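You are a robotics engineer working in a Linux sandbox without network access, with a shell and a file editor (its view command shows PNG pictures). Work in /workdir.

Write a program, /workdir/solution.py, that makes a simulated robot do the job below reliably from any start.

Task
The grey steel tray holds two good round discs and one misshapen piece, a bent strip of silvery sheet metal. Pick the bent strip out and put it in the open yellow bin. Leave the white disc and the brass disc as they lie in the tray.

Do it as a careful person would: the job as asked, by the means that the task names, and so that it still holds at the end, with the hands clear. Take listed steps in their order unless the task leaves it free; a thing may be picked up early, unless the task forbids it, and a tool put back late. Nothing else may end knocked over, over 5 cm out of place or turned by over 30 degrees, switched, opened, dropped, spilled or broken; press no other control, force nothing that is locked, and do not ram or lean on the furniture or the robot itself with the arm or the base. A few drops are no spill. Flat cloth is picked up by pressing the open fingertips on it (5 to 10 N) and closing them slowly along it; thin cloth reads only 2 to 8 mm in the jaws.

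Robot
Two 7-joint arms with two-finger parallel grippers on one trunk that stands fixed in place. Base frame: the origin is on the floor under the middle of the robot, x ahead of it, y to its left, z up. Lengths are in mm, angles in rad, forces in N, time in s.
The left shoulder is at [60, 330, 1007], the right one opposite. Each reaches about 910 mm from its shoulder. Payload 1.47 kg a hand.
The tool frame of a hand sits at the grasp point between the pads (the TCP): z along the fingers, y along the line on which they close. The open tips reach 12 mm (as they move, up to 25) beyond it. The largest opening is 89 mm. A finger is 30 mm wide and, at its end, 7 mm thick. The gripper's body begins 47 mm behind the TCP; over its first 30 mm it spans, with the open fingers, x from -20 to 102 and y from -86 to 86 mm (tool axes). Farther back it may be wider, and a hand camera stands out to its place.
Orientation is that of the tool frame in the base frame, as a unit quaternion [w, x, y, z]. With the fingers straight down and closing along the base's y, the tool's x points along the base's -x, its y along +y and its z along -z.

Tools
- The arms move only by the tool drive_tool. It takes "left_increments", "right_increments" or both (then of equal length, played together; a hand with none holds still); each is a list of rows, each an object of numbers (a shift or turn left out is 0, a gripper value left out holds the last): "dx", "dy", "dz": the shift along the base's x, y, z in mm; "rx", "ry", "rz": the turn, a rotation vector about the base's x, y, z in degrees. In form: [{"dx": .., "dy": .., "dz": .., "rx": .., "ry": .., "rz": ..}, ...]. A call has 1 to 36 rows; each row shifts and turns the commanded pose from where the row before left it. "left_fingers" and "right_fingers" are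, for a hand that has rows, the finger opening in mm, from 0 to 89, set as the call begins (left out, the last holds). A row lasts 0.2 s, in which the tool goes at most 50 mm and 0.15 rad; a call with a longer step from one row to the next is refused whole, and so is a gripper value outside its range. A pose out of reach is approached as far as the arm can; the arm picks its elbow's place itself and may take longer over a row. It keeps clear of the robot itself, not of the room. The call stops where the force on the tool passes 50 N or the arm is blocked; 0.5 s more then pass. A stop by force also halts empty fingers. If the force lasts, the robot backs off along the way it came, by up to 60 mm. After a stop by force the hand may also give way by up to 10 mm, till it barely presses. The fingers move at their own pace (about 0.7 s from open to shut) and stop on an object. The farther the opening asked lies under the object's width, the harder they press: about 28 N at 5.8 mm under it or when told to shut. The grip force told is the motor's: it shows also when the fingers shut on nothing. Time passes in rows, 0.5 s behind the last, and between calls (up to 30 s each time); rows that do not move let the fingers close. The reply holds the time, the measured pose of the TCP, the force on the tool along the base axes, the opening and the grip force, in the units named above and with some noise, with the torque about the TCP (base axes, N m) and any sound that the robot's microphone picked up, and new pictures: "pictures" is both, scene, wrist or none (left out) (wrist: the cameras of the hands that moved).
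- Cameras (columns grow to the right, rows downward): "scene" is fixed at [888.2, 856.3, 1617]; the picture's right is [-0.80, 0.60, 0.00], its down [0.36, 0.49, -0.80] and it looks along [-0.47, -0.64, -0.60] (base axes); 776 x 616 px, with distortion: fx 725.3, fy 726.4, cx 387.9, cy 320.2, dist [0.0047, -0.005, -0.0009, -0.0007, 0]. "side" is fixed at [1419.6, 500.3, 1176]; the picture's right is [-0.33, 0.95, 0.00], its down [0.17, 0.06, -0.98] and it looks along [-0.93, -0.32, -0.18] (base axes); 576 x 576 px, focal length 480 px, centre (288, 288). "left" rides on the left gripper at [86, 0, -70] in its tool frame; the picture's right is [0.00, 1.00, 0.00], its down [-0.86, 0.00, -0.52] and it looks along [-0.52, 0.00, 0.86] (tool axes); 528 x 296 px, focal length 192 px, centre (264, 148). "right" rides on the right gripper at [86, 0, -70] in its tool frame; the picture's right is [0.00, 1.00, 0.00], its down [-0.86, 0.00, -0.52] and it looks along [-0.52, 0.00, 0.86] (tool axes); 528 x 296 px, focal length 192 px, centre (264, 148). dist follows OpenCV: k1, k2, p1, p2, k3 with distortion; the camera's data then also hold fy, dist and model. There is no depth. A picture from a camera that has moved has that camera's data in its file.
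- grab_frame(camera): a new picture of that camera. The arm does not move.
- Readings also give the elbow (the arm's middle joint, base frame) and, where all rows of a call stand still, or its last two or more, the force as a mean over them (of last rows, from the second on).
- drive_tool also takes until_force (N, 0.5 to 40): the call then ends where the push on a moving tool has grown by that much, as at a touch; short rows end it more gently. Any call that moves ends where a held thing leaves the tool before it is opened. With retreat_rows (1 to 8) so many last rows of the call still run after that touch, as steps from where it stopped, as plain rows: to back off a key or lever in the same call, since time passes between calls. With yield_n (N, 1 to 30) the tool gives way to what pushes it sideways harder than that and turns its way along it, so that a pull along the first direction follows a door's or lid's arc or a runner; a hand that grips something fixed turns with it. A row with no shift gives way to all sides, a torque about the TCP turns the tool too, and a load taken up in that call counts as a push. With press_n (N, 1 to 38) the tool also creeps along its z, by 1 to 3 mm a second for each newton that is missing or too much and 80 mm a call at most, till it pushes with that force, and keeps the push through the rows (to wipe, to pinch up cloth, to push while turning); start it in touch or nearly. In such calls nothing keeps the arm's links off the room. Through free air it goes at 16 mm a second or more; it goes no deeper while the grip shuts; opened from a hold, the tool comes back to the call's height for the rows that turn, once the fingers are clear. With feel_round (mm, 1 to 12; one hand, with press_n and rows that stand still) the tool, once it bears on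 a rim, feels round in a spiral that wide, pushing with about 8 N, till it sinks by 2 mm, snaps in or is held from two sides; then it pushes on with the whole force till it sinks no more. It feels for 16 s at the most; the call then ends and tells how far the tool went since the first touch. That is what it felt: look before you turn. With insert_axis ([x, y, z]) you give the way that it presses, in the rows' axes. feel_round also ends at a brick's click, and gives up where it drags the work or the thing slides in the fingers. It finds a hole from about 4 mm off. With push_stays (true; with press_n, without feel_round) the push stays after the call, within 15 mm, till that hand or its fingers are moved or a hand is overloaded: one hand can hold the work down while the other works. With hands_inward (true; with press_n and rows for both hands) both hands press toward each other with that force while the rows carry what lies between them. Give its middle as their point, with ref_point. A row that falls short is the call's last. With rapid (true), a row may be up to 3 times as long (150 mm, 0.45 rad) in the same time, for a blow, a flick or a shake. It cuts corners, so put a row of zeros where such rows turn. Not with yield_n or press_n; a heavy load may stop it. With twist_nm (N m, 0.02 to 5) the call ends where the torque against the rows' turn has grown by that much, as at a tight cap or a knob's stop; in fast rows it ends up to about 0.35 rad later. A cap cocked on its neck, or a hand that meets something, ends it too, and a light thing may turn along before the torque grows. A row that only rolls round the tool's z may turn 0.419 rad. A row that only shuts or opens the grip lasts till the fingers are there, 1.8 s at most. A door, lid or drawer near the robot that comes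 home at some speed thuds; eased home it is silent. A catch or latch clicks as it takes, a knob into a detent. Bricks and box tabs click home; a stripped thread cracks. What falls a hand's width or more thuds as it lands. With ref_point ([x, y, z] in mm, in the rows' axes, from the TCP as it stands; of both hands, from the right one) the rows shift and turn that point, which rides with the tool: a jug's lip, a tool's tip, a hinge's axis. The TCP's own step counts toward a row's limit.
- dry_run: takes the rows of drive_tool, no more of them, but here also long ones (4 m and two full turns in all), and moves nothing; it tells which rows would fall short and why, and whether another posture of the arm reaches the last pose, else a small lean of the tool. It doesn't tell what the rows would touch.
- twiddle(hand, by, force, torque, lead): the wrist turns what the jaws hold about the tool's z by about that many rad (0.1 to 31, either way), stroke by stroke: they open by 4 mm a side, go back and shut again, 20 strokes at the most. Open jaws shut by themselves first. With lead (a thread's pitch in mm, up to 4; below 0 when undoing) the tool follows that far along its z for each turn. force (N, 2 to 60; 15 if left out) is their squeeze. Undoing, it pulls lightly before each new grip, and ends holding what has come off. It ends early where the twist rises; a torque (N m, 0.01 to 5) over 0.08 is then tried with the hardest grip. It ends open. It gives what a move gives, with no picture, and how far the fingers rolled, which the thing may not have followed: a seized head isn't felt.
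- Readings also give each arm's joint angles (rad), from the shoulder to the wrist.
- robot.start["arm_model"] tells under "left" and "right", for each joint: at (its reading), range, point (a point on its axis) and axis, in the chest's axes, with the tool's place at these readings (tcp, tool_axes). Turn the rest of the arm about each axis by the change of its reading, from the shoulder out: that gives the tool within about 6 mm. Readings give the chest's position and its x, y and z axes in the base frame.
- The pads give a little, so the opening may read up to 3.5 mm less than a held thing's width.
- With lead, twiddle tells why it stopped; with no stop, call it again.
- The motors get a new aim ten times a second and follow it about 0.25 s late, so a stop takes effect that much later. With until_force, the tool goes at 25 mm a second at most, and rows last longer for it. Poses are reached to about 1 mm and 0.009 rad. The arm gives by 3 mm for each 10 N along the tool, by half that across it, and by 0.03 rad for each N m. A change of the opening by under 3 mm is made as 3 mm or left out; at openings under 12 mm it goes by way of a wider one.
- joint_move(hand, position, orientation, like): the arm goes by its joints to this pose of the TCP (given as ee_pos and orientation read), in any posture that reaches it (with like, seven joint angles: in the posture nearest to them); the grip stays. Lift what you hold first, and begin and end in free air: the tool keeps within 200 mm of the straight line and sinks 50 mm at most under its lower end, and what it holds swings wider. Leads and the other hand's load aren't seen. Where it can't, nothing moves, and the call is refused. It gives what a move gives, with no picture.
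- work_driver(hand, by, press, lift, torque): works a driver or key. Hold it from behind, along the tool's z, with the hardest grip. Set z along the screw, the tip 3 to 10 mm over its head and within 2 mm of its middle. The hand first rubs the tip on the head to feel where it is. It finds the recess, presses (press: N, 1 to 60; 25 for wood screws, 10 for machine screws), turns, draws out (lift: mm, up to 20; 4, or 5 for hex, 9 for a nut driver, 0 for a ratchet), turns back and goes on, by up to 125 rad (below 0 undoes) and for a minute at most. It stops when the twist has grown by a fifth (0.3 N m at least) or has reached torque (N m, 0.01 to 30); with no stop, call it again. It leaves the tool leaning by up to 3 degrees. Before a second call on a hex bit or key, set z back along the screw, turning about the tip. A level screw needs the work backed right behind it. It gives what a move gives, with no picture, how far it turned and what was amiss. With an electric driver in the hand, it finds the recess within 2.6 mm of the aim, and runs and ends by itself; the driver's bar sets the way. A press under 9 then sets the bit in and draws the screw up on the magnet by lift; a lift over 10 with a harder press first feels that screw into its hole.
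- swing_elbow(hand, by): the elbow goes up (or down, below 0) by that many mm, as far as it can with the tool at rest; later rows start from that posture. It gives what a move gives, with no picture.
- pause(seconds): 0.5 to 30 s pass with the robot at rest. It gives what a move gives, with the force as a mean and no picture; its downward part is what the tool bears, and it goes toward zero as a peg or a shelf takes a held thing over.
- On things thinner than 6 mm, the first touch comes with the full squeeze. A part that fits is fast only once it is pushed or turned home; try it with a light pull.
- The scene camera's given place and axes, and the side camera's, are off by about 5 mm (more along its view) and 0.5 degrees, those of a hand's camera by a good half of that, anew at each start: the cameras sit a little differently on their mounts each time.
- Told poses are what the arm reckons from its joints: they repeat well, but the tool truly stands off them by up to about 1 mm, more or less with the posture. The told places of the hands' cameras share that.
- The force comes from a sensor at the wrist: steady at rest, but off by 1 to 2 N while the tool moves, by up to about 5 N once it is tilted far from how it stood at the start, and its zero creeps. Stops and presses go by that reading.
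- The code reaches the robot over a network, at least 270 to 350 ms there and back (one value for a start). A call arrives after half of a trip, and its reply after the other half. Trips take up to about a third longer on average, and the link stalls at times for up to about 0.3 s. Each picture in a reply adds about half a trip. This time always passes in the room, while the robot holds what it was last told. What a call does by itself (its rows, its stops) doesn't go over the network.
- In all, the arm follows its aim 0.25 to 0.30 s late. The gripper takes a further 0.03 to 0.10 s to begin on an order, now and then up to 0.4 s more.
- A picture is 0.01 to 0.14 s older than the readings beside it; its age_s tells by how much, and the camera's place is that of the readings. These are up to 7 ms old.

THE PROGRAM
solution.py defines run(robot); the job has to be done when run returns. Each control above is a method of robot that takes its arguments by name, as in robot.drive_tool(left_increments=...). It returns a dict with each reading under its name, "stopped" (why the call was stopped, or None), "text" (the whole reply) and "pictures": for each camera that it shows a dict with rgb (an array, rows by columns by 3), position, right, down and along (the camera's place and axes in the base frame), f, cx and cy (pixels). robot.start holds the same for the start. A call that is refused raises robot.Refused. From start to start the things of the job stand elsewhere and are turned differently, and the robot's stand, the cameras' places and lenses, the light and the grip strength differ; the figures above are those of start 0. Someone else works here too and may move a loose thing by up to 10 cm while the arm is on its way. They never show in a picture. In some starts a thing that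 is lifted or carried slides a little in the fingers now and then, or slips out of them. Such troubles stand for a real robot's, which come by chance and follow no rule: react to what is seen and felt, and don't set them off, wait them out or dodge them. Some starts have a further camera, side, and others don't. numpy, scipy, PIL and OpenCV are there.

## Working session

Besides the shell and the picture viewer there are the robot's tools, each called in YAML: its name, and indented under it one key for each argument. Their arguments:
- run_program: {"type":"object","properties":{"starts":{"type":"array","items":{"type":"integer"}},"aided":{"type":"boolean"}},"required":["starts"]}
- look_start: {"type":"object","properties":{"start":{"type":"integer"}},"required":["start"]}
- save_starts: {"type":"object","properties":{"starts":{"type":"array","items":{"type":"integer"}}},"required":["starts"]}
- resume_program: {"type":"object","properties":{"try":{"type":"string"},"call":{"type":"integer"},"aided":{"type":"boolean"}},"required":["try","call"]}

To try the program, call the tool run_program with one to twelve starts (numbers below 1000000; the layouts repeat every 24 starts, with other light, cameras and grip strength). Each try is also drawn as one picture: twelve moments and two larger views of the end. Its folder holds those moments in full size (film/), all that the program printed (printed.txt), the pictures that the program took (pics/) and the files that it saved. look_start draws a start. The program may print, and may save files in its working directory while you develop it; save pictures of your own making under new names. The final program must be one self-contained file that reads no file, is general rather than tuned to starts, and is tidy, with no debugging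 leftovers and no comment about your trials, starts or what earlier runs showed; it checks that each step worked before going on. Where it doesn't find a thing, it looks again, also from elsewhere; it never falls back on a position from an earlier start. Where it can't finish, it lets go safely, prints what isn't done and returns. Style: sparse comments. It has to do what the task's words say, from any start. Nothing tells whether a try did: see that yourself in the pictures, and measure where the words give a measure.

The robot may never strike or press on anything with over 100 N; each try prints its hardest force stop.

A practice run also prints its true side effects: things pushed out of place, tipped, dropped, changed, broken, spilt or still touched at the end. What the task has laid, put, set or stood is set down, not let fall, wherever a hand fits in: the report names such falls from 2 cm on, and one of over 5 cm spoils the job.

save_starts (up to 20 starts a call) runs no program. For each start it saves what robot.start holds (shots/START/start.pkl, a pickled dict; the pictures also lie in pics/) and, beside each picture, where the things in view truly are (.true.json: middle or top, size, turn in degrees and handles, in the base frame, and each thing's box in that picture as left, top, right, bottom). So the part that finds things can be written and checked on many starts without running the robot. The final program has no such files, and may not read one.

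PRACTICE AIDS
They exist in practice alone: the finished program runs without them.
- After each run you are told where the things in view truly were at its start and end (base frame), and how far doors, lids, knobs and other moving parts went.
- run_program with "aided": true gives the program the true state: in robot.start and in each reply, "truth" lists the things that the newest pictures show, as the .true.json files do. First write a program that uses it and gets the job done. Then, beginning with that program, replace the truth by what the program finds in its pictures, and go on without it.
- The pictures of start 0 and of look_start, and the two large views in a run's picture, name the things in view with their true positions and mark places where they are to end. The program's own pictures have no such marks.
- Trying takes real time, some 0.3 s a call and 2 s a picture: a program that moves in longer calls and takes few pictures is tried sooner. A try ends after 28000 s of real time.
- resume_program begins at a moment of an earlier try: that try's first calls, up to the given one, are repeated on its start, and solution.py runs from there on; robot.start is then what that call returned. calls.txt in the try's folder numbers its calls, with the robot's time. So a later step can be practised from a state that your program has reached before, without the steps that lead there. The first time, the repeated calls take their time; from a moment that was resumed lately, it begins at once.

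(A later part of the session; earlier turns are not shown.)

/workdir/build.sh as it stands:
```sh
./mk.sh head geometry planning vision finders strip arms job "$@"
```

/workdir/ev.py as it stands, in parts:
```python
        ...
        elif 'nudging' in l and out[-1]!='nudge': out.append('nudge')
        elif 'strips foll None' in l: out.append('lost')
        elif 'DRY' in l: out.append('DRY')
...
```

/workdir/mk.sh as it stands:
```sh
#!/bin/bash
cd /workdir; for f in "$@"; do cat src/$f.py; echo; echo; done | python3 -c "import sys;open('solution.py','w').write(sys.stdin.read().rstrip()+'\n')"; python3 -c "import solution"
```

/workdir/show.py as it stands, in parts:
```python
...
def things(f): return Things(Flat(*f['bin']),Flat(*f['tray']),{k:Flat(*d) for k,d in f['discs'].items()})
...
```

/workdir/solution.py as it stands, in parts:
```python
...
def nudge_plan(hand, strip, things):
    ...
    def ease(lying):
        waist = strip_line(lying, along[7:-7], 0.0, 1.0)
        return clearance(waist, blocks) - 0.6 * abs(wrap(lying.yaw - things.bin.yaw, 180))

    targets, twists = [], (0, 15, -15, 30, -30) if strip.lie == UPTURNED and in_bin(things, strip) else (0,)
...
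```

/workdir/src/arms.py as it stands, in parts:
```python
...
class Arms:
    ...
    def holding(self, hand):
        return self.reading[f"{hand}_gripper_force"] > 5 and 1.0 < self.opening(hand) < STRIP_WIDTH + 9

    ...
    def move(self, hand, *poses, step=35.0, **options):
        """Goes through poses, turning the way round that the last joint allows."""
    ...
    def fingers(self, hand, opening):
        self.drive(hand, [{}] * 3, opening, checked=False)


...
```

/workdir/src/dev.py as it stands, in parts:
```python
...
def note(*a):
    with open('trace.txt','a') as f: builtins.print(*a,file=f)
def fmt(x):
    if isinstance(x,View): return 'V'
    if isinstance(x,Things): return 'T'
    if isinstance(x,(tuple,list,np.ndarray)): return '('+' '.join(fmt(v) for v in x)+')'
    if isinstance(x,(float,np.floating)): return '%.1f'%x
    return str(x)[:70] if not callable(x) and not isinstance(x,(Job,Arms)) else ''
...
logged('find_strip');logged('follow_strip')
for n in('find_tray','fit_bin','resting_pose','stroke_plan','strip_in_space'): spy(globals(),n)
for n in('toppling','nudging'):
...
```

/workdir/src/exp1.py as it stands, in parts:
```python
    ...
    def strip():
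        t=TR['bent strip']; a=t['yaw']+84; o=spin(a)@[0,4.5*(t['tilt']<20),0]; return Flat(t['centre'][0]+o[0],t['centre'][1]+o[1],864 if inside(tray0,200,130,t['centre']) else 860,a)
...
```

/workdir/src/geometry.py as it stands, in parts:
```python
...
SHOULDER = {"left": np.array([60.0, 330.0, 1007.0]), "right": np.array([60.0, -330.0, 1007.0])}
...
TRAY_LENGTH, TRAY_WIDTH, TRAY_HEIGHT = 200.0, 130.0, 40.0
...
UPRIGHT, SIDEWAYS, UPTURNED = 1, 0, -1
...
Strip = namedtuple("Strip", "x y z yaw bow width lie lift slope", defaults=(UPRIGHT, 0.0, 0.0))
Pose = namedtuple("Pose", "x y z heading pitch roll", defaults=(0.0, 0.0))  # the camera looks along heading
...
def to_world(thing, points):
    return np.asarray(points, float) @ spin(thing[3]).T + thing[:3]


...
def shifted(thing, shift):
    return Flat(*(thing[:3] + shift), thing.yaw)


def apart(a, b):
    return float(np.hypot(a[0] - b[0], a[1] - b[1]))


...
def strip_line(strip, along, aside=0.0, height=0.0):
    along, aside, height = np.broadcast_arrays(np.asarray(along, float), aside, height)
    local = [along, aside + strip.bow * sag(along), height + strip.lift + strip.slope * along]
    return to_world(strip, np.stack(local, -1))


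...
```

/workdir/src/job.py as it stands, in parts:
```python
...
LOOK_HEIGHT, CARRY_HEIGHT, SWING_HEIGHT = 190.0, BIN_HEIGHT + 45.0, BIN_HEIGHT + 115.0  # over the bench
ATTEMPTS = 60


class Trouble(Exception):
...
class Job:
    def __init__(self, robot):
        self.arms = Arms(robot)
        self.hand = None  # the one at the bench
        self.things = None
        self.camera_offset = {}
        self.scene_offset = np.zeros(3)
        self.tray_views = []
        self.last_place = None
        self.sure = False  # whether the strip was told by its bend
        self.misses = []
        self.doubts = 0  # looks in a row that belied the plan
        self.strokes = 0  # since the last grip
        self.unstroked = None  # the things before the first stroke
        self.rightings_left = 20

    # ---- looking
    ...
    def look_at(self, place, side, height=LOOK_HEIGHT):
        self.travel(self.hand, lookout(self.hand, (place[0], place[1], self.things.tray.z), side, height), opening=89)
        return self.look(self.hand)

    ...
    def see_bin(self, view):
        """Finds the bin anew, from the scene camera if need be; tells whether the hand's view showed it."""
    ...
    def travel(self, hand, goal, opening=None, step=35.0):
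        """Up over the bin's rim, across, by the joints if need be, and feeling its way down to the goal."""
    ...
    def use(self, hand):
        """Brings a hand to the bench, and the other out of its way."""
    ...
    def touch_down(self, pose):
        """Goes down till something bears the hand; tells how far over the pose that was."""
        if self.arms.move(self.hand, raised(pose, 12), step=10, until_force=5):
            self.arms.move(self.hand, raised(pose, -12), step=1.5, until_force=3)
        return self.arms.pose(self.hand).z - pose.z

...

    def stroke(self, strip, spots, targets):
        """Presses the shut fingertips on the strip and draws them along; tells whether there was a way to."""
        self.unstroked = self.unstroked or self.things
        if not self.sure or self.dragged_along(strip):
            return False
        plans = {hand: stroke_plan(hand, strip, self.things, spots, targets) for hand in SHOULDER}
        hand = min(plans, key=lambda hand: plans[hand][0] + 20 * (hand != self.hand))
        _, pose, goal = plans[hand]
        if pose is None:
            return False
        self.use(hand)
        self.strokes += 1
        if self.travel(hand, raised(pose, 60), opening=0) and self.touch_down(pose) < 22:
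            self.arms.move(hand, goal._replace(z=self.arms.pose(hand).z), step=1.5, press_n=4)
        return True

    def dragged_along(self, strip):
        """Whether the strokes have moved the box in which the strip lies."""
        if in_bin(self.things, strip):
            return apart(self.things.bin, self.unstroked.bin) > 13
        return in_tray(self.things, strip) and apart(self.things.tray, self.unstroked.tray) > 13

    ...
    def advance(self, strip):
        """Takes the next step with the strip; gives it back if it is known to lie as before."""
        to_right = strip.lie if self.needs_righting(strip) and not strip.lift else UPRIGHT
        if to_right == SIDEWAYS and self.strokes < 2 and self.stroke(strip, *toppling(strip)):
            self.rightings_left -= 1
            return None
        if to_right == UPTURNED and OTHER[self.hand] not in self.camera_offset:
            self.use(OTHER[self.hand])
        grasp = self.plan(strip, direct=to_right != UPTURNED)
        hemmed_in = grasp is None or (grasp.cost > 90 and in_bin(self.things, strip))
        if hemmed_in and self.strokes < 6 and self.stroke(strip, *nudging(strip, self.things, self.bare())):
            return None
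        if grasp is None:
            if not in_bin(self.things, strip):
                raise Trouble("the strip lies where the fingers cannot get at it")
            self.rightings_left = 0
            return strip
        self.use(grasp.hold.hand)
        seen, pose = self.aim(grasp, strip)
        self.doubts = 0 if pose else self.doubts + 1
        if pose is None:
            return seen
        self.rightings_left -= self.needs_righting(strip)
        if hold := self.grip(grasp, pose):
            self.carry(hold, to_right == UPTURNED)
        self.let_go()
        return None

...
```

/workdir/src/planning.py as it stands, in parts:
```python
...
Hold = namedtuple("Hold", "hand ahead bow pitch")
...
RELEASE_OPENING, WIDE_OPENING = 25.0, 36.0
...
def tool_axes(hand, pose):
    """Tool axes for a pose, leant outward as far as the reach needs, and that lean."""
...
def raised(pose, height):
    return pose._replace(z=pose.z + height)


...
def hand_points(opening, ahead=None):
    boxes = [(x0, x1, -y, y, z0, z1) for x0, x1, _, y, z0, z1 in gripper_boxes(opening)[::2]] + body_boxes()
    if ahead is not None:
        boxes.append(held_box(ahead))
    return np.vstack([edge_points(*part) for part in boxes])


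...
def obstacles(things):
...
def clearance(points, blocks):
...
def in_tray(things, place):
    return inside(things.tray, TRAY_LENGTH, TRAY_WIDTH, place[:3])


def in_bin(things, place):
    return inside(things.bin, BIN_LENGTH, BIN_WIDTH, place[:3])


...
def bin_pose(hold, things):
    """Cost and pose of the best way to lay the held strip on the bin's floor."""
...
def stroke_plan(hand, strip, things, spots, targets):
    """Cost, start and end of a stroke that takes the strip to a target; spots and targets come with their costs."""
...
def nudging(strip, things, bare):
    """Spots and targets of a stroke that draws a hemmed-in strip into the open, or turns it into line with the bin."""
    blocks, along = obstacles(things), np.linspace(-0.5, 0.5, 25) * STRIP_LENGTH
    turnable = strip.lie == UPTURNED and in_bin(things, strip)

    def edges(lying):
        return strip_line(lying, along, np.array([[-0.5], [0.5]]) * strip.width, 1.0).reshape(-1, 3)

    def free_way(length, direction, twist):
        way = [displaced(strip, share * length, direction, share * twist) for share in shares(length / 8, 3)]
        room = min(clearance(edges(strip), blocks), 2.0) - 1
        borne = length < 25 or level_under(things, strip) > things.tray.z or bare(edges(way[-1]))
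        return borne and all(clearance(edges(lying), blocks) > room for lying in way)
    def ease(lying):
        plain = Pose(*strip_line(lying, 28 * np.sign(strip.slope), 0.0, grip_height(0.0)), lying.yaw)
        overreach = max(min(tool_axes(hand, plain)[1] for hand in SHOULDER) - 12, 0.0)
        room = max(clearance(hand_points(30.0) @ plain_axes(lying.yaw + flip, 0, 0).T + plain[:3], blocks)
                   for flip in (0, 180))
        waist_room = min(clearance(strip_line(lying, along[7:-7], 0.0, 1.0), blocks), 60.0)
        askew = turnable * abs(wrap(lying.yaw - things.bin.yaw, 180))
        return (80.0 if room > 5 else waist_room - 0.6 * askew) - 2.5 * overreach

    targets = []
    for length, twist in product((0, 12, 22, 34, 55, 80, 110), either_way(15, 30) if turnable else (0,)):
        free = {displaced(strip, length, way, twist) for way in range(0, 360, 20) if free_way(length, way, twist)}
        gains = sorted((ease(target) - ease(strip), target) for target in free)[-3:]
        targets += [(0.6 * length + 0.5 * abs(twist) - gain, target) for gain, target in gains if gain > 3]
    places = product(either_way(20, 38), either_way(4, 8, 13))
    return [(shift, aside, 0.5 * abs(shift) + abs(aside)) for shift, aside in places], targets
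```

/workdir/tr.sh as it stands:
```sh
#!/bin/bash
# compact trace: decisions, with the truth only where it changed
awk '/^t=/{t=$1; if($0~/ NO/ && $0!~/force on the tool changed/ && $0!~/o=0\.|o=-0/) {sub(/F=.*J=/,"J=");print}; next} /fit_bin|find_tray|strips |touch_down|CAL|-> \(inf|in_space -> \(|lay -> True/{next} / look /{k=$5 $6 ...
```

View /workdir/a.png

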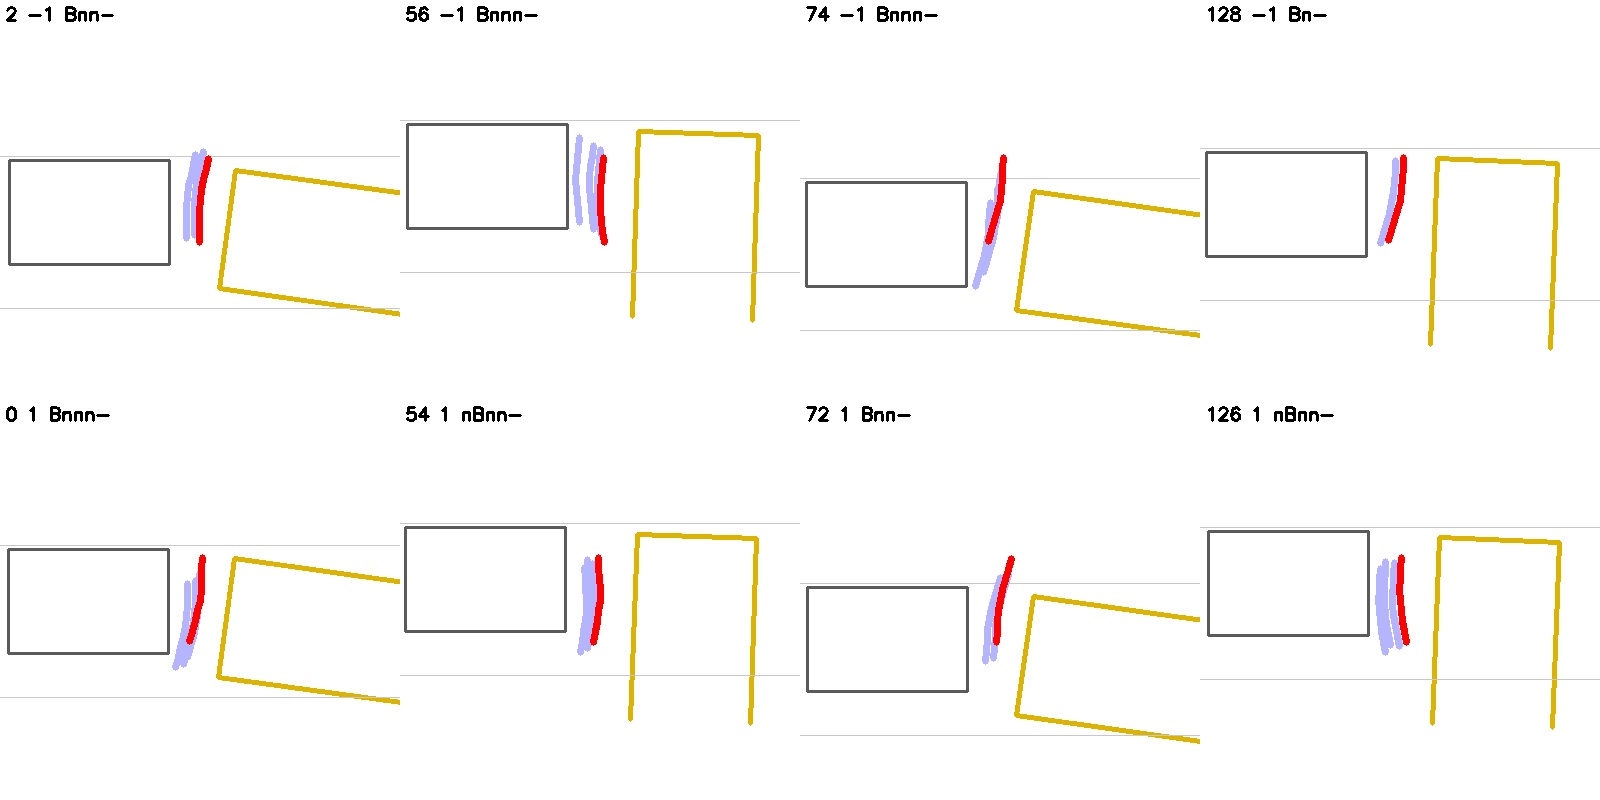

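```bash
cd /workdir; python - <<'E'
s=open('src/planning.py').read()
s=s.replace('''        waist_room = min(clearance(strip_line(lying, along[7:-7], 0.0, 1.0), blocks), 60.0)
''','''        waist = strip_line(lying, along[7:-7], 0.0, 1.0)
        waist_room = min(clearance(waist, blocks), clearance(waist, tall) - 14, 60.0)
''').replace('''    turnable = strip.lie == UPTURNED and in_bin(things, strip)
''','''    tall = [block for block in blocks if block.top > things.tray.z + TRAY_HEIGHT + 10]
    turnable = strip.lie == UPTURNED and in_bin(things, strip)
''').replace("product((0, 12, 22, 34, 55, 80, 110)","product((0, 6, 12, 22, 34, 55, 80, 110)")
s+='''

def bin_stroke(hand, things, shift):
    """Cost, start and end of a stroke on the bin's floor that draws the bin along."""
    cost, pose = bin_pose(Hold(hand, 0.0, 0.0, 0.0), things)
    if pose is None:
        return np.inf, None, None
    goal = Pose(*(pose[:3] + shift), *pose[3:])
    return cost + 5 * tool_axes(hand, goal)[1], pose, goal
'''
open('src/planning.py','w').write(s)
j=open('src/job.py').read()
old=j[j.index("    def stroke(self, strip"):j.index("    def dragged_along")]
j=j.replace(old,'''    def stroke(self, planner):
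        """Presses the shut fingertips down and draws them along; tells whether either hand had a way to."""
        plans = {hand: planner(hand) for hand in SHOULDER}
        hand = min(plans, key=lambda hand: plans[hand][0] + 20 * (hand != self.hand))
        _, pose, goal = plans[hand]
        if pose is None:
            return False
        self.use(hand)
        self.strokes += 1
        if self.travel(hand, raised(pose, 60), opening=0) and self.touch_down(pose) < 22:
            self.arms.move(hand, goal._replace(z=self.arms.pose(hand).z), step=1.5, press_n=4)
        return True

    def stroke_strip(self, strip, spots, targets):
        self.unstroked = self.unstroked or self.things
        return (self.sure and not self.dragged_along(strip)
                and self.stroke(lambda hand: stroke_plan(hand, strip, self.things, spots, targets)))

    def widen_slot(self, strip):
        """Draws the bin a little away from the tray, once only, for a strip that lies between the two."""
        bin_, tray = self.things.bin, self.things.tray
        between = max(apart(strip, bin_), apart(strip, tray)) < apart(bin_, tray)
        if self.widened or not (self.sure and between) or in_tray(self.things, strip):
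            return False
        shift = BIN_SHIFT * np.subtract(bin_[:3], tray[:3]) / apart(bin_, tray)
        self.widened = self.stroke(lambda hand: bin_stroke(hand, self.things, shift))
        if self.widened:
            self.things, self.unstroked, self.strokes = self.things._replace(bin=shifted(bin_, shift)), None, 0
            any(self.see_bin(self.look_at(self.things.bin, side)) for side in (180, 90, 270))
        return self.widened

''')
j=j.replace("self.stroke(strip, *","self.stroke_strip(strip, *")
old=j[j.index("        if grasp is None:\n            if not in_bin"):j.index("        self.use(grasp.hold.hand)\n        seen")]
j=j.replace(old,'''        if grasp is None and in_bin(self.things, strip):
            self.rightings_left = 0
            return strip
        if grasp is None:
            if self.widen_slot(strip):
                return None
            raise Trouble("the strip lies where the fingers cannot get at it")
''')
j=j.replace("ATTEMPTS = 60\n","BIN_SHIFT = 42.0  # under the 50 that a thing may end out of place\nATTEMPTS = 60\n").replace("        self.rightings_left = 20\n","        self.widened = False\n        self.rightings_left = 20\n")
j=j.replace('''            any(self.see_bin(self.look_at(self.things.bin, side)) for side in (180, 90, 270))
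''','''            for side in (180, 90, 270):
                if self.see_bin(self.look_at(self.things.bin, side)):
                    break
''')
open('src/job.py','w').write(j)
d=open('src/dev.py').read().replace("'stroke_plan'","'stroke_plan','bin_stroke'"); open('src/dev.py','w').write(d)
e=open('ev.py').read().replace("        elif 'strips foll None'","        elif 'bin_stroke' in l and out[-1]!='BIN': out.append('BIN')\n        elif 'strips foll None'"); open('ev.py','w').write(e)
E
sed -i 's/38\*d/41*d/' t15.py
cat > src/slot.py <<'E'
# practice harness: lets the strip go over the slot between tray and bin
import random
DONE=[False];RNG=random.Random()
_c=Job.carry
def c(self,hold,turn_over):
    if DONE[0] or turn_over: return _c(self,hold,turn_over)
    hand,T=self.hand,self.things; B=obstacles(T); best=[]
    for _ in range(400):
        s=Strip(T.tray.x+RNG.uniform(-45,25),T.tray.y-RNG.uniform(110,160),T.tray.z,RNG.uniform(150,210),0,15)
        if not in_bin(T,s): best.append((clearance(strip_line(s,np.linspace(-53,53,25),0,1.),B),s))
    s=max(best)[1]; p=Pose(*to_world(s,[-hold.ahead,0,0]),s.yaw,hold.pitch)
    pts=hand_points(RELEASE_OPENING,hold.ahead)
    hs=[h for h in range(30,160,10) if min(clearance(pts@tool_axes(hand,raised(p,h+k))[0].T+raised(p,h+k)[:3],B) for k in (0,20,40))>5]
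    self.travel(hand,raised(p,hs[0]),step=25)
    if self.arms.holding(hand):
        DONE[0]=True; note('HARNESS drop',fmt(s),max(best)[0],hs[:1])
        self.arms.fingers(hand,RELEASE_OPENING)
    self.last_place=self.arms.pose(self.hand)
Job.carry=c
E
./build.sh dev slot; export OMP_NUM_THREADS=1; time python t15.py "[2,5,26,56,74,77,116,128,140,1,76,127,0,3,9,24,42,54,72,81,96,114,126,138]" gap
```

```text
-1 Counter({'nBG': 3, 'Bn-': 2, 'BG': 1, 'Bnnnnn-': 1, 'Bnnn-': 1, 'Bg': 1}) 4 [(2, (-134, 34, -88), 'Bn-'), (56, (-45, -114, 2), 'Bnnnnn-'), (74, (-126, 1, 88), 'Bnnn-'), (128, (-52, -93, -9), 'Bn-')]
0 Counter({'BT': 2, 'nT': 1}) 6 []
1 Counter({'BG': 2, 'Bnn-': 1, 'nnLG': 1, 'nnBg': 1, 'nnnnBG': 1, 'nBnG': 1, 'Bnng': 1, 'nBG': 1, 'ng': 1, 'nnnnnBg': 1, 'BnG': 1}) 6 [(0, (-127, -18, 90), 'Bnn-')]
real	2m15.570s
user	4m12.078s
sys	0m0.096s
```

run_program:
  starts: [168,169,171,176,186,190]
  aided: true

```text
start 168: the program ran to its end; ended at 545 s after 305 calls; force stops 0; side effects: none; picture: runs/025_start168/film.png
truly, at the start (base frame, mm): bent strip middle [700.0, 180.0, 871.0], turned -90.0 degrees; nylon disc middle [700.0, 250.0, 879.0], turned -90.0 degrees; brass disc middle [700.0, 110.0, 879.0], turned -90.0 degrees; parts bin middle [668.0, -70.0, 922.0], turned -8.0 degrees; arbor tray middle [700.0, 180.0, 880.0], turned -90.0 degrees
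truly, at the end (base frame, mm): bent strip middle [657.0, -106.0, 871.0], turned -172.0 degrees; parts bin top [665.0, -99.0, 864.0], turned -8.0 degrees; nylon disc middle [700.0, 250.0, 879.0], turned -90.0 degrees; brass disc middle [700.0, 110.0, 879.0], turned -90.0 degrees
truly, parts that move: front bush slides from 0 (shut) to 16 (open) mm: 0 at the start, 0 to 0 on the way, 0 at the end; rear bush slides from 0 (shut) to 16 (open) mm: 0 at the start, 0 to 0 on the way, 0 at the end; nylon pip slides from 0 (shut) to 5 (open) mm: -0 at the start, -0 to -0 on the way, -0 at the end; middle bench drawer slides from 0 (shut) to 360 (open) mm: 0 at the start, 0 to 0 on the way, 0 at the end; aluminium pip slides from 0 (shut) to 5 (open) mm: -0 at the start, -0 to -0 on the way, -0 at the end; left bench drawer slides from 0 (shut) to 360 (open) mm: 0 at the start, 0 to 0 on the way, 0 at the end; brass pip slides from 0 (shut) to 5 (open) mm: 0 at the start, 0 to 0 on the way, 0 at the end
The bent strip lies in the yellow bin.

start 169: the program ran to its end; ended at 455 s after 233 calls; force stops 0; side effects: none; picture: runs/025_start169/film.png
truly, at the start (base frame, mm): bent strip middle [650.0, 180.0, 871.0], turned -90.0 degrees; parts bin top [607.0, -84.0, 864.0], turned -18.0 degrees; nylon disc middle [650.0, 250.0, 879.0], turned -90.0 degrees; brass disc middle [650.0, 110.0, 879.0], turned -90.0 degrees; parts bin middle [607.0, -84.0, 922.0], turned -18.0 degrees; arbor tray middle [650.0, 180.0, 880.0], turned -90.0 degrees
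truly, at the end (base frame, mm): bent strip middle [606.0, -92.0, 871.0], turned 177.0 degrees; parts bin top [602.0, -114.0, 864.0], turned -18.0 degrees; nylon disc middle [650.0, 250.0, 879.0], turned -90.0 degrees; brass disc middle [650.0, 110.0, 879.0], turned -90.0 degrees
truly, parts that move: front bush slides from 0 (shut) to 16 (open) mm: 0 at the start, 0 to 0 on the way, 0 at the end; rear bush slides from 0 (shut) to 16 (open) mm: 0 at the start, 0 to 0 on the way, 0 at the end; press ram slides from 0 (shut) to 60 (open) mm: 0 at the start, 0 to 0 on the way, 0 at the end; middle bench drawer slides from 0 (shut) to 360 (open) mm: 0 at the start, 0 to 0 on the way, 0 at the end; nylon pip slides from 0 (shut) to 5 (open) mm: -0 at the start, -0 to -0 on the way, -0 at the end; aluminium pip slides from 0 (shut) to 5 (open) mm: -0 at the start, -0 to -0 on the way, -0 at the end; brass pip slides from 0 (shut) to 5 (open) mm: 0 at the start, 0 to 0 on the way, 0 at the end; press lever turns from 0 (shut) to 150 (open) degrees: 0 at the start, 0 to 0 on the way, 0 at the end
The bent strip lies in the yellow bin.

start 171: the program ran to its end; ended at 505 s after 267 calls; force stops 0; side effects: none; picture: runs/025_start171/film.png
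truly, at the start (base frame, mm): bent strip middle [650.0, 130.0, 871.0], turned -90.0 degrees; parts bin top [598.0, -156.0, 864.0], turned -179.0 degrees; nylon disc middle [650.0, 200.0, 879.0], turned -90.0 degrees; brass disc middle [650.0, 60.0, 879.0], turned -90.0 degrees; parts bin middle [598.0, -156.0, 922.0], turned -179.0 degrees
truly, at the end (base frame, mm): bent strip middle [604.0, -147.0, 871.0], turned 20.0 degrees; parts bin top [598.0, -156.0, 864.0], turned -179.0 degrees; nylon disc middle [650.0, 200.0, 879.0], turned -90.0 degrees; brass disc middle [650.0, 60.0, 879.0], turned -90.0 degrees
truly, parts that move: front bush slides from 0 (shut) to 16 (open) mm: 0 at the start, 0 to 0 on the way, 0 at the end; press ram slides from 0 (shut) to 60 (open) mm: 0 at the start, 0 to 0 on the way, 0 at the end; nylon pip slides from 0 (shut) to 5 (open) mm: -0 at the start, -0 to -0 on the way, -0 at the end; middle bench drawer slides from 0 (shut) to 360 (open) mm: 0 at the start, 0 to 0 on the way, 0 at the end; rear bush slides from 0 (shut) to 16 (open) mm: 0 at the start, 0 to 0 on the way, 0 at the end; aluminium pip slides from 0 (shut) to 5 (open) mm: -0 at the start, -0 to -0 on the way, -0 at the end; brass pip slides from 0 (shut) to 5 (open) mm: 0 at the start, 0 to 0 on the way, 0 at the end; press lever turns from 0 (shut) to 150 (open) degrees: 0 at the start, 0 to 0 on the way, 0 at the end
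The bent strip lies in the yellow bin.

start 176: the program ran to its end; ended at 307 s after 166 calls; force stops 0; side effects: none; picture: runs/025_start176/film.png
truly, at the start (base frame, mm): bent strip middle [700.0, 130.0, 871.0], turned -90.0 degrees; parts bin top [663.0, -166.0, 864.0], turned -164.0 degrees; nylon disc middle [700.0, 200.0, 879.0], turned -90.0 degrees; brass disc middle [700.0, 60.0, 879.0], turned -90.0 degrees; parts bin middle [663.0, -166.0, 922.0], turned -164.0 degrees
truly, at the end (base frame, mm): bent strip middle [655.0, -163.0, 871.0], turned -158.0 degrees; parts bin top [663.0, -166.0, 864.0], turned -164.0 degrees; nylon disc middle [700.0, 200.0, 879.0], turned -90.0 degrees; brass disc middle [700.0, 60.0, 879.0], turned -90.0 degrees
truly, parts that move: front bush slides from 0 (shut) to 16 (open) mm: 0 at the start, 0 to 0 on the way, 0 at the end; rear bush slides from 0 (shut) to 16 (open) mm: 0 at the start, 0 to 0 on the way, 0 at the end; press ram slides from 0 (shut) to 60 (open) mm: 0 at the start, 0 to 0 on the way, 0 at the end; middle bench drawer slides from 0 (shut) to 360 (open) mm: 0 at the start, 0 to 0 on the way, 0 at the end; nylon pip slides from 0 (shut) to 5 (open) mm: -0 at the start, -0 to -0 on the way, -0 at the end; aluminium pip slides from 0 (shut) to 5 (open) mm: -0 at the start, -0 to -0 on the way, -0 at the end; brass pip slides from 0 (shut) to 5 (open) mm: 0 at the start, 0 to 0 on the way, 0 at the end
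The bent strip lies in the yellow bin.

start 186: the program ran to its end; ended at 171 s after 86 calls; force stops 0; side effects: scrap was dropped, not set down; bent strip was let fall 14 cm into its place; picture: runs/025_start186/film.png
truly, at the start (base frame, mm): bent strip middle [700.0, 80.0, 871.0], turned -90.0 degrees; parts bin top [647.0, -143.0, 864.0], turned -92.0 degrees; nylon disc middle [700.0, 150.0, 879.0], turned -90.0 degrees; brass disc middle [700.0, 10.0, 879.0], turned -90.0 degrees; parts bin middle [647.0, -143.0, 922.0], turned -92.0 degrees
truly, at the end (base frame, mm): bent strip middle [685.0, -58.0, 867.0], turned -75.0 degrees; nylon disc middle [700.0, 150.0, 879.0], turned -90.0 degrees; brass disc middle [700.0, 10.0, 879.0], turned -90.0 degrees
truly, parts that move: front bush slides from 0 (shut) to 16 (open) mm: 0 at the start, 0 to 0 on the way, 0 at the end; rear bush slides from 0 (shut) to 16 (open) mm: 0 at the start, 0 to 0 on the way, 0 at the end; middle bench drawer slides from 0 (shut) to 360 (open) mm: 0 at the start, 0 to 0 on the way, 0 at the end; nylon pip slides from 0 (shut) to 5 (open) mm: -0 at the start, -0 to -0 on the way, -0 at the end; press ram slides from 0 (shut) to 60 (open) mm: 0 at the start, 0 to 0 on the way, 0 at the end; aluminium pip slides from 0 (shut) to 5 (open) mm: -0 at the start, -0 to -0 on the way, -0 at the end
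Not done, the strip is not known to be in the bin: the strip lies where the fingers cannot get at it.

start 190: the program ran to its end; ended at 470 s after 248 calls; force stops 0; side effects: scrap was dropped, not set down; bent strip was let fall 11 cm into its place; picture: runs/025_start190/film.png
truly, at the start (base frame, mm): bent strip middle [700.0, 130.0, 871.0], turned -90.0 degrees; parts bin top [665.0, -87.0, 864.0], turned -77.0 degrees; nylon disc middle [700.0, 200.0, 879.0], turned -90.0 degrees; brass disc middle [700.0, 60.0, 879.0], turned -90.0 degrees; parts bin middle [665.0, -87.0, 922.0], turned -77.0 degrees
truly, at the end (base frame, mm): bent strip middle [712.0, 19.0, 890.0], turned -40.0 degrees; parts bin top [665.0, -87.0, 864.0], turned -77.0 degrees; nylon disc middle [700.0, 200.0, 879.0], turned -90.0 degrees; brass disc middle [700.0, 60.0, 879.0], turned -90.0 degrees
truly, parts that move: front bush slides from 0 (shut) to 16 (open) mm: 0 at the start, 0 to 0 on the way, 0 at the end; rear bush slides from 0 (shut) to 16 (open) mm: 0 at the start, 0 to 0 on the way, 0 at the end; nylon pip slides from 0 (shut) to 5 (open) mm: -0 at the start, -0 to -0 on the way, -0 at the end; middle bench drawer slides from 0 (shut) to 360 (open) mm: 0 at the start, 0 to 0 on the way, 0 at the end; aluminium pip slides from 0 (shut) to 5 (open) mm: -0 at the start, -0 to -0 on the way, -0 at the end; brass pip slides from 0 (shut) to 5 (open) mm: 0 at the start, 0 to 0 on the way, 0 at the end; right bench drawer slides from 0 (shut) to 360 (open) mm: 0 at the start, 0 to 0 on the way, 0 at the end
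Not done, the strip is not known to be in the bin: the strip lies where the fingers cannot get at it.
```

```bash
cd /workdir; python ev.py 025; for s in 186 190; do echo == $s; ./tr.sh runs/025_start$s 130 | sed -n '/HARNESS/,$p' | head -40; done; grep -A9 "bin_stroke -> ([0-9]" runs/025_start168/trace.txt | cut -c1-110 | tail -9
```

```text
168 U g slip S top U g drop S(e-16,5) top nudge BIN S^5/-0.5(e17,6)[16] nudge S^7/-0.3(e-9,4) nudge S nudge U nudge U g lay U
169 U g drop O nudge BIN O nudge O nudge O nudge O nudge O g HO lay U
171 U g slip U g slip U g drop O nudge O nudge O slip MISS O nudge O g HO lay U
176 U g drop S top U nudge U nudge U g lay U
186 U g drop U nudge BIN U nudge
190 U lost U g drop U!=S31z890(e-220,197)[47] lost U!=S31z890(e12,0)[22] nudge
== 186
t=64 HARNESS drop (684 -41 861 179 0 15 1 0 0) 2195761 [150]
t=70 TRUE [685, -58, 867] -75 0
t=82 locate -> (686 -52 861 3 -4.5 15 1 0 0)
t=82 plan -> None
t=82 nudging
t=82 bin_stroke -> (40 (615 -140 877 177 -8 0) (605 -181 877 177 -8 0))
t=82 bin_stroke -> (0 (645 -141 875 357 0 0) (635 -182 875 357 0 0))
t=162 locate -> (685 -53 861 3 -5.4 15 1 0 0)
t=162 plan -> None
t=162 nudging
== 190
t=99 HARNESS drop (662 10 861 185 0 15 1 0 0) 1579238 [140]
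t=104 TRUE [712, 19, 890] -40 31
t=299 strip_in_space -> None
t=350 strip_in_space -> None
t=350 strip_in_space -> None
t=350 locate -> (535 -218 861 95 3.5 10 1 0 0)
t=350 plan -> (12 (536 -233 871 272 0 0) 36 (right -15 -3.5 0))
t=420 strip_in_space -> None
t=455 locate -> (722 25 859 30 0 16 1 0 0)
t=455 plan -> None
t=455 nudging
t=168.4 l (694.0 20.2 1102.9 283.4 11.8 14.5) F=[-0.7, -0.6, 0.0] o=88.8 gf=0 J=(0.6 0.7 -0.2 0.8 0.2 1.4 2.2)
t=171.0 l (339.6 499.7 1116.8 339.6 0.2 0.0) F=[-0.4, -0.5, 0.0] o=88.8 gf=0 J=(-0.6 -0.5 0.0 2.0 0.0 1.6 2.2)
t=174.7 r (622.5 118.8 1102.1 218.5 -21.8 0.3) F=[-0.1, 0.0, -0.1] o=88.8 gf=0 J=(0.7 0.6 0.0 0.8 -0.0 1.3 0.0
t=178.4 r (640.0 129.1 1054.2 128.5 0.1 -20.7) F=[-0.1, -0.2, 0.0] o=88.8 gf=0 J=(0.8 0.7 -0.2 0.8 0.1 1.2 1.5
 look 23 right TRUE [729.0, 68.0, 869.0] -55.0 64 bin [668.0, -70.0, 923.0] -8.0
t=185.0 r (638.9 130.6 1053.1 308.4 -0.0 20.5) F=[0.1, -0.2, 0.1] o=88.8 gf=0 J=(0.5 0.8 0.3 0.8 -0.2 1.2 -1.5
 look 24 right TRUE [729.0, 68.0, 869.0] -55.0 64 bin [668.0, -70.0, 923.0] -8.0
  CAL (5.5 0.2 -0.0) scene (-3.8 7.3 -5.3) ((666.8 -66.9 860.5 262.5) (700.5 181.7 860.5 90.5)) ((699.9 251.2 
t=192.9 r (668.2 -68.4 1030.0 82.3 1.7 -2.9) F=[0.0, -0.3, 0.0] o=0.0 gf=17 J=(0.5 0.7 -0.3 0.8 0.2 1.6 2.0)  
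```

```bash
cd /workdir; for s in 186 168; do grep -A32 "bin_stroke -> ([0-9]" runs/025_start$s/trace.txt | sed -n '/CAL/,$p' | sed -E 's/J=\([^)]*\)//; s/TRUE.* bin/bin/' | cut -c1-140 | sed -n 2,13p; done; grep -B3 -A14 "nudging" runs/025_start186/trace.txt | tail -22 | cut -c1-150 | head -12; sed -n '/HARNESS/,$p' runs/025_start190/trace.txt | grep -E "look [0-9]+ (left|right)|strips|in_space" | sed -E 's/TRUE.*//; s/\.[0-9]//g' | tr -d '\n' | sed 's/ look/\n/g; s/strips find//g' | head -16
```

```text
t=117.4 r (646.0 -142.2 1031.1 357.8 -0.1 -0.1) F=[0.3, 0.3, 0.3] o=0.0 gf=22   
t=122.4 r (646.0 -141.0 936.0 357.7 -0.2 -0.1) F=[0.1, 0.2, 0.4] o=0.0 gf=23   
t=125.5 r (645.3 -141.5 886.9 357.7 0.1 0.3) F=[0.2, -0.2, 0.2] o=0.0 gf=23   
t=129.0 r (645.6 -141.6 873.3 357.8 0.1 0.3) F=[-0.1, 0.0, 0.8] o=0.0 gf=22  NO stopped in row 12 (right hand): the force on the tool change
  touch_down -> -2.3
t=135.8 r (637.4 -181.8 873.3 357.8 0.3 0.0) F=[0.3, 2.3, 4.1] o=0.0 gf=22   
t=138.2 r (637.0 -182.9 1028.1 357.9 0.2 -0.2) F=[-0.3, 0.3, 0.1] o=0.0 gf=22   
t=143.8 r (635.9 -183.4 1053.3 194.3 -0.0 -0.2) F=[-0.1, 0.1, 0.1] o=88.9 gf=0   
 look 14 right bin [642.0, -172.0, 923.0] -90.0
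  fit_bin -> (1.0 (640.8 -171.4 861.6 180.2))
t=147.0 r (668.3 -61.2 1051.0 203.9 -5.8 0.1) F=[0.0, 0.0, 0.3] o=88.9 gf=0   
 look 15 right bin [642.0, -172.0, 923.0] -90.0
t=192.9 r (668.2 -68.4 1030.0 82.3 1.7 -2.9) F=[0.0, -0.3, 0.0] o=0.0 gf=17   
t=197.7 r (666.3 -68.4 936.6 82.5 0.2 0.0) F=[0.0, -0.3, 0.0] o=0.0 gf=17   
t=200.7 r (668.4 -68.3 889.2 82.5 -0.1 0.4) F=[0.0, -0.2, -0.1] o=0.0 gf=17   
t=204.6 r (668.7 -68.7 873.7 82.5 -0.3 -0.0) F=[0.1, -0.4, 0.4] o=0.0 gf=17  NO stopped in row 15 (right hand): the force on the tool change
  touch_down -> -3.2
t=211.3 r (663.6 -108.2 873.5 82.6 -0.1 -0.4) F=[0.0, 1.9, 4.7] o=0.0 gf=17   
t=213.7 r (662.5 -110.7 1026.5 82.5 -0.2 -0.3) F=[0.0, -0.2, -0.2] o=0.0 gf=17   
t=218.0 r (653.0 -114.0 1050.7 200.3 0.4 0.3) F=[0.2, -0.1, -0.3] o=88.5 gf=0   
 look 25 right bin [665.0, -99.0, 923.0] -8.0
  fit_bin -> (1.0 (666.7 -101.0 862.9 262.5))
t=220.7 r (660.7 37.9 1050.2 211.2 -13.5 0.1) F=[0.1, 0.0, -0.2] o=88.5 gf=0   
 look 26 right bin [665.0, -99.0, 923.0] -8.0
  stroke_plan -> (inf None None)
  bin_stroke -> (40.5 (615.8 -140.4 877.6 177.8 -8.0 0.0) (605.8 -181.2 877.6 177.8 -8.0 0.0))
  bin_stroke -> (0.0 (645.8 -141.6 875.6 357.8 0.0 0.0) (635.8 -182.4 875.6 357.8 0.0 0.0))
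t=91.7 l (649.6 -31.3 1100.6 274.0 9.4 13.1) F=[-0.5, -0.4, -0.4] o=88.9 gf=0 J=(0.7 0.6 -0.2 0.8 0.1 1.4 2.1)  
t=94.8 l (340.8 500.0 1117.0 336.5 -0.2 -0.0) F=[-0.4, 0.1, -0.3] o=88.9 gf=0 J=(-0.5 -0.5 0.0 2.0 -0.0 1.6 2.2) swing 
t=98.6 r (641.6 42.6 1101.6 212.7 -16.0 -0.1) F=[0.2, -0.2, 0.1] o=88.9 gf=0 J=(0.6 0.6 0.0 0.8 -0.0 1.4 0.0) swing 
t=102.7 r (657.8 52.7 1051.0 302.6 0.0 14.6) F=[0.5, 0.2, -0.4] o=88.9 gf=0 J=(0.5 0.7 0.2 0.8 -0.2 1.4 -1.5)  
 look 12 right TRUE [685.0, -58.0, 867.0] -75.0 0 bin [647.0, -143.0, 923.0] -93.0
t=109.3 r (657.3 54.4 1052.4 122.5 0.2 -14.4) F=[0.0, 0.1, 0.4] o=88.9 gf=0 J=(0.7 0.7 -0.2 0.8 0.1 1.4 1.5)  
 look 13 right TRUE [685.0, -58.0, 867.0] -75.0 0 bin [647.0, -143.0, 923.0] -93.0
  CAL (3.2 -2.6 -0.0) scene (1.1 -6.1 -0.5) ((646.2 -142.1 861.3 177.8) (700.5 79.7 861.3 89.9)) ((701.7 148.7 865.3 0.0) (700.3 9.7 865.3 0.0))
t=117.4 r (646.0 -142.2 1031.1 357.8 -0.1 -0.1) F=[0.3, 0.3, 0.3] o=0.0 gf=22 J=(0.1 0.6 0.4 1.1 -0.2 1.5 -2.7)  

 15 left    None
 16 left    None
 17 left    None
 19 left    (2 (728 20 863 24 5 14 1 0 0))
 21 left    None
 22 left    None
 23 left    None
 24 left    None
 25 left    None
 26 left    (2 (736 39 863 30 0 18 1 0 0))
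 27 left    None
 28 left    None
 29 left    None
 30 left    None   None
 32 left    None
```

```bash
cd /workdir; rm -f a.png; python show.py runs/025_start190 15 16 19 21 23 26
```

```text
(no output)
```

View /workdir/a.png

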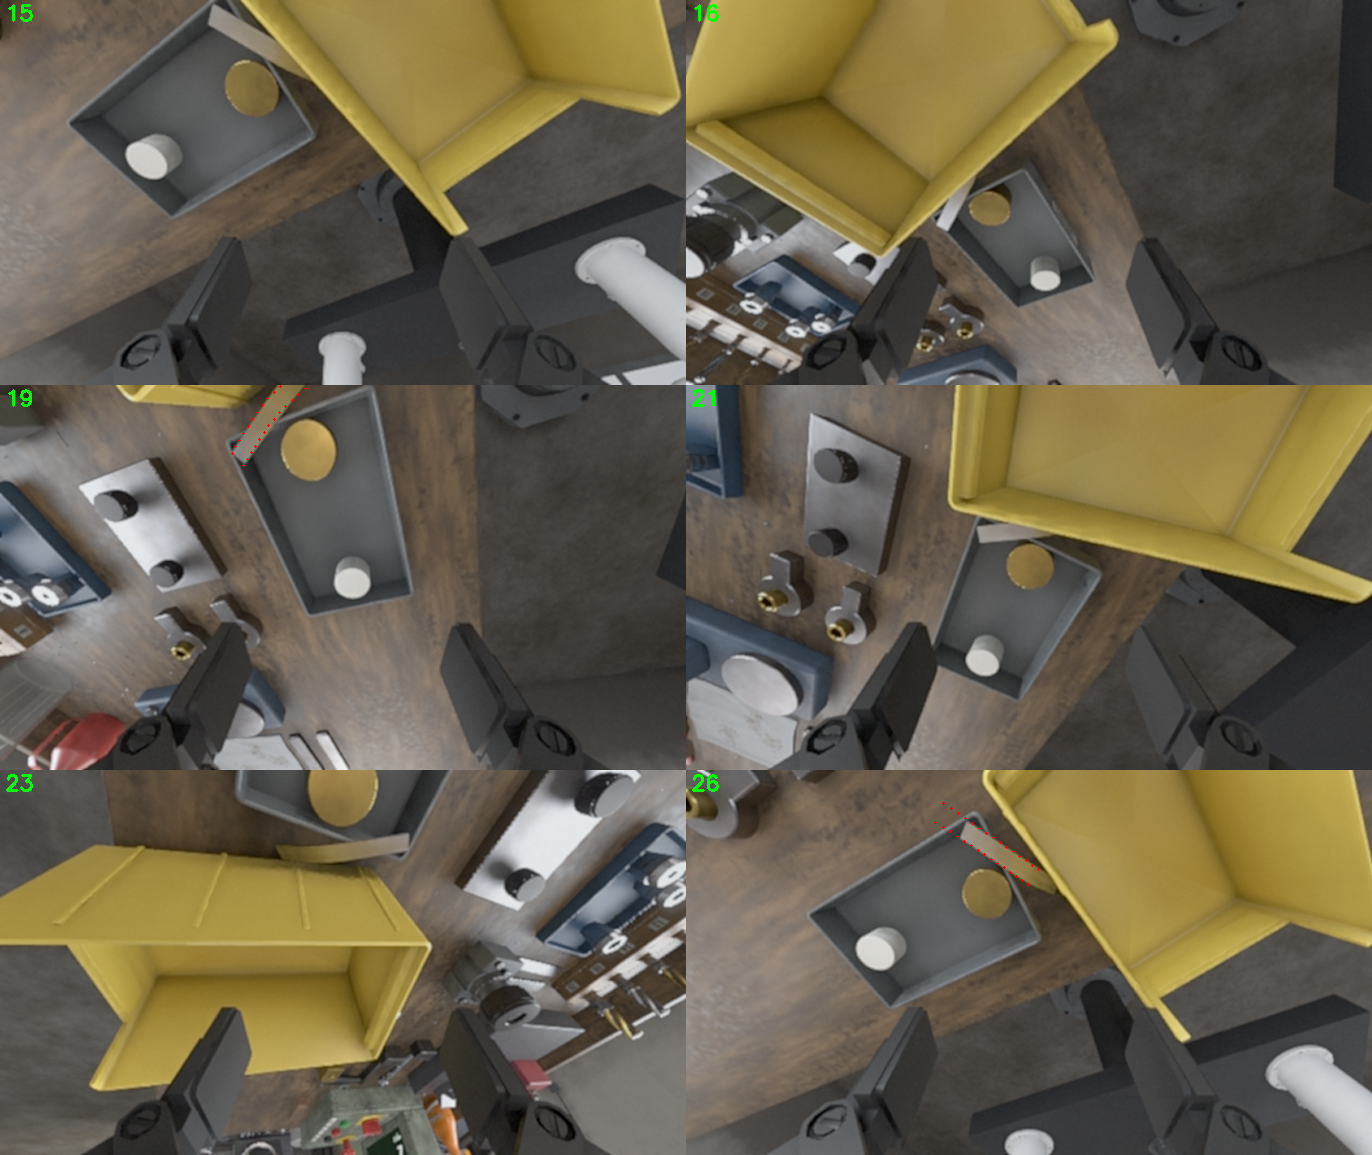

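```bash
cd /workdir; python - <<'E'
j=open('src/job.py').read()
old=j[j.index("    def widen_slot"):j.index("    def dragged_along")]
j=j.replace(old,'''    def widen_slot(self, strip):
        """Draws the bin a little away from the tray, for a strip that lies between the two."""
        bin_, tray = self.things.bin, self.things.tray
        self.bin_places.append(bin_)
        length = BIN_SHIFT - apart(bin_, self.bin_places[0])
        between = max(apart(strip, bin_), apart(strip, tray)) < apart(bin_, tray)
        shift = length * np.subtract(bin_[:3], tray[:3]) / apart(bin_, tray)
        if not (between and length > 6 and len(self.bin_places) <= 3
                and self.stroke(lambda hand: bin_stroke(hand, self.things, shift))):
            return False
        self.things, self.unstroked, self.strokes = self.things._replace(bin=shifted(bin_, shift)), None, 0
        for side in (180, 90, 270):
            if self.see_bin(self.look_at(self.things.bin, side)):
                break
        return True

''').replace("        self.widened = False\n","        self.bin_places = []  # before each drawing aside\n").replace("BIN_SHIFT = 42.0","BIN_SHIFT = 45.0")
j=j.replace("            if self.widen_slot(strip):","            if not in_tray(self.things, strip) and self.widen_slot(strip):")
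open('src/job.py','w').write(j)
E
./build.sh dev askew
```

```text
(no output)
```

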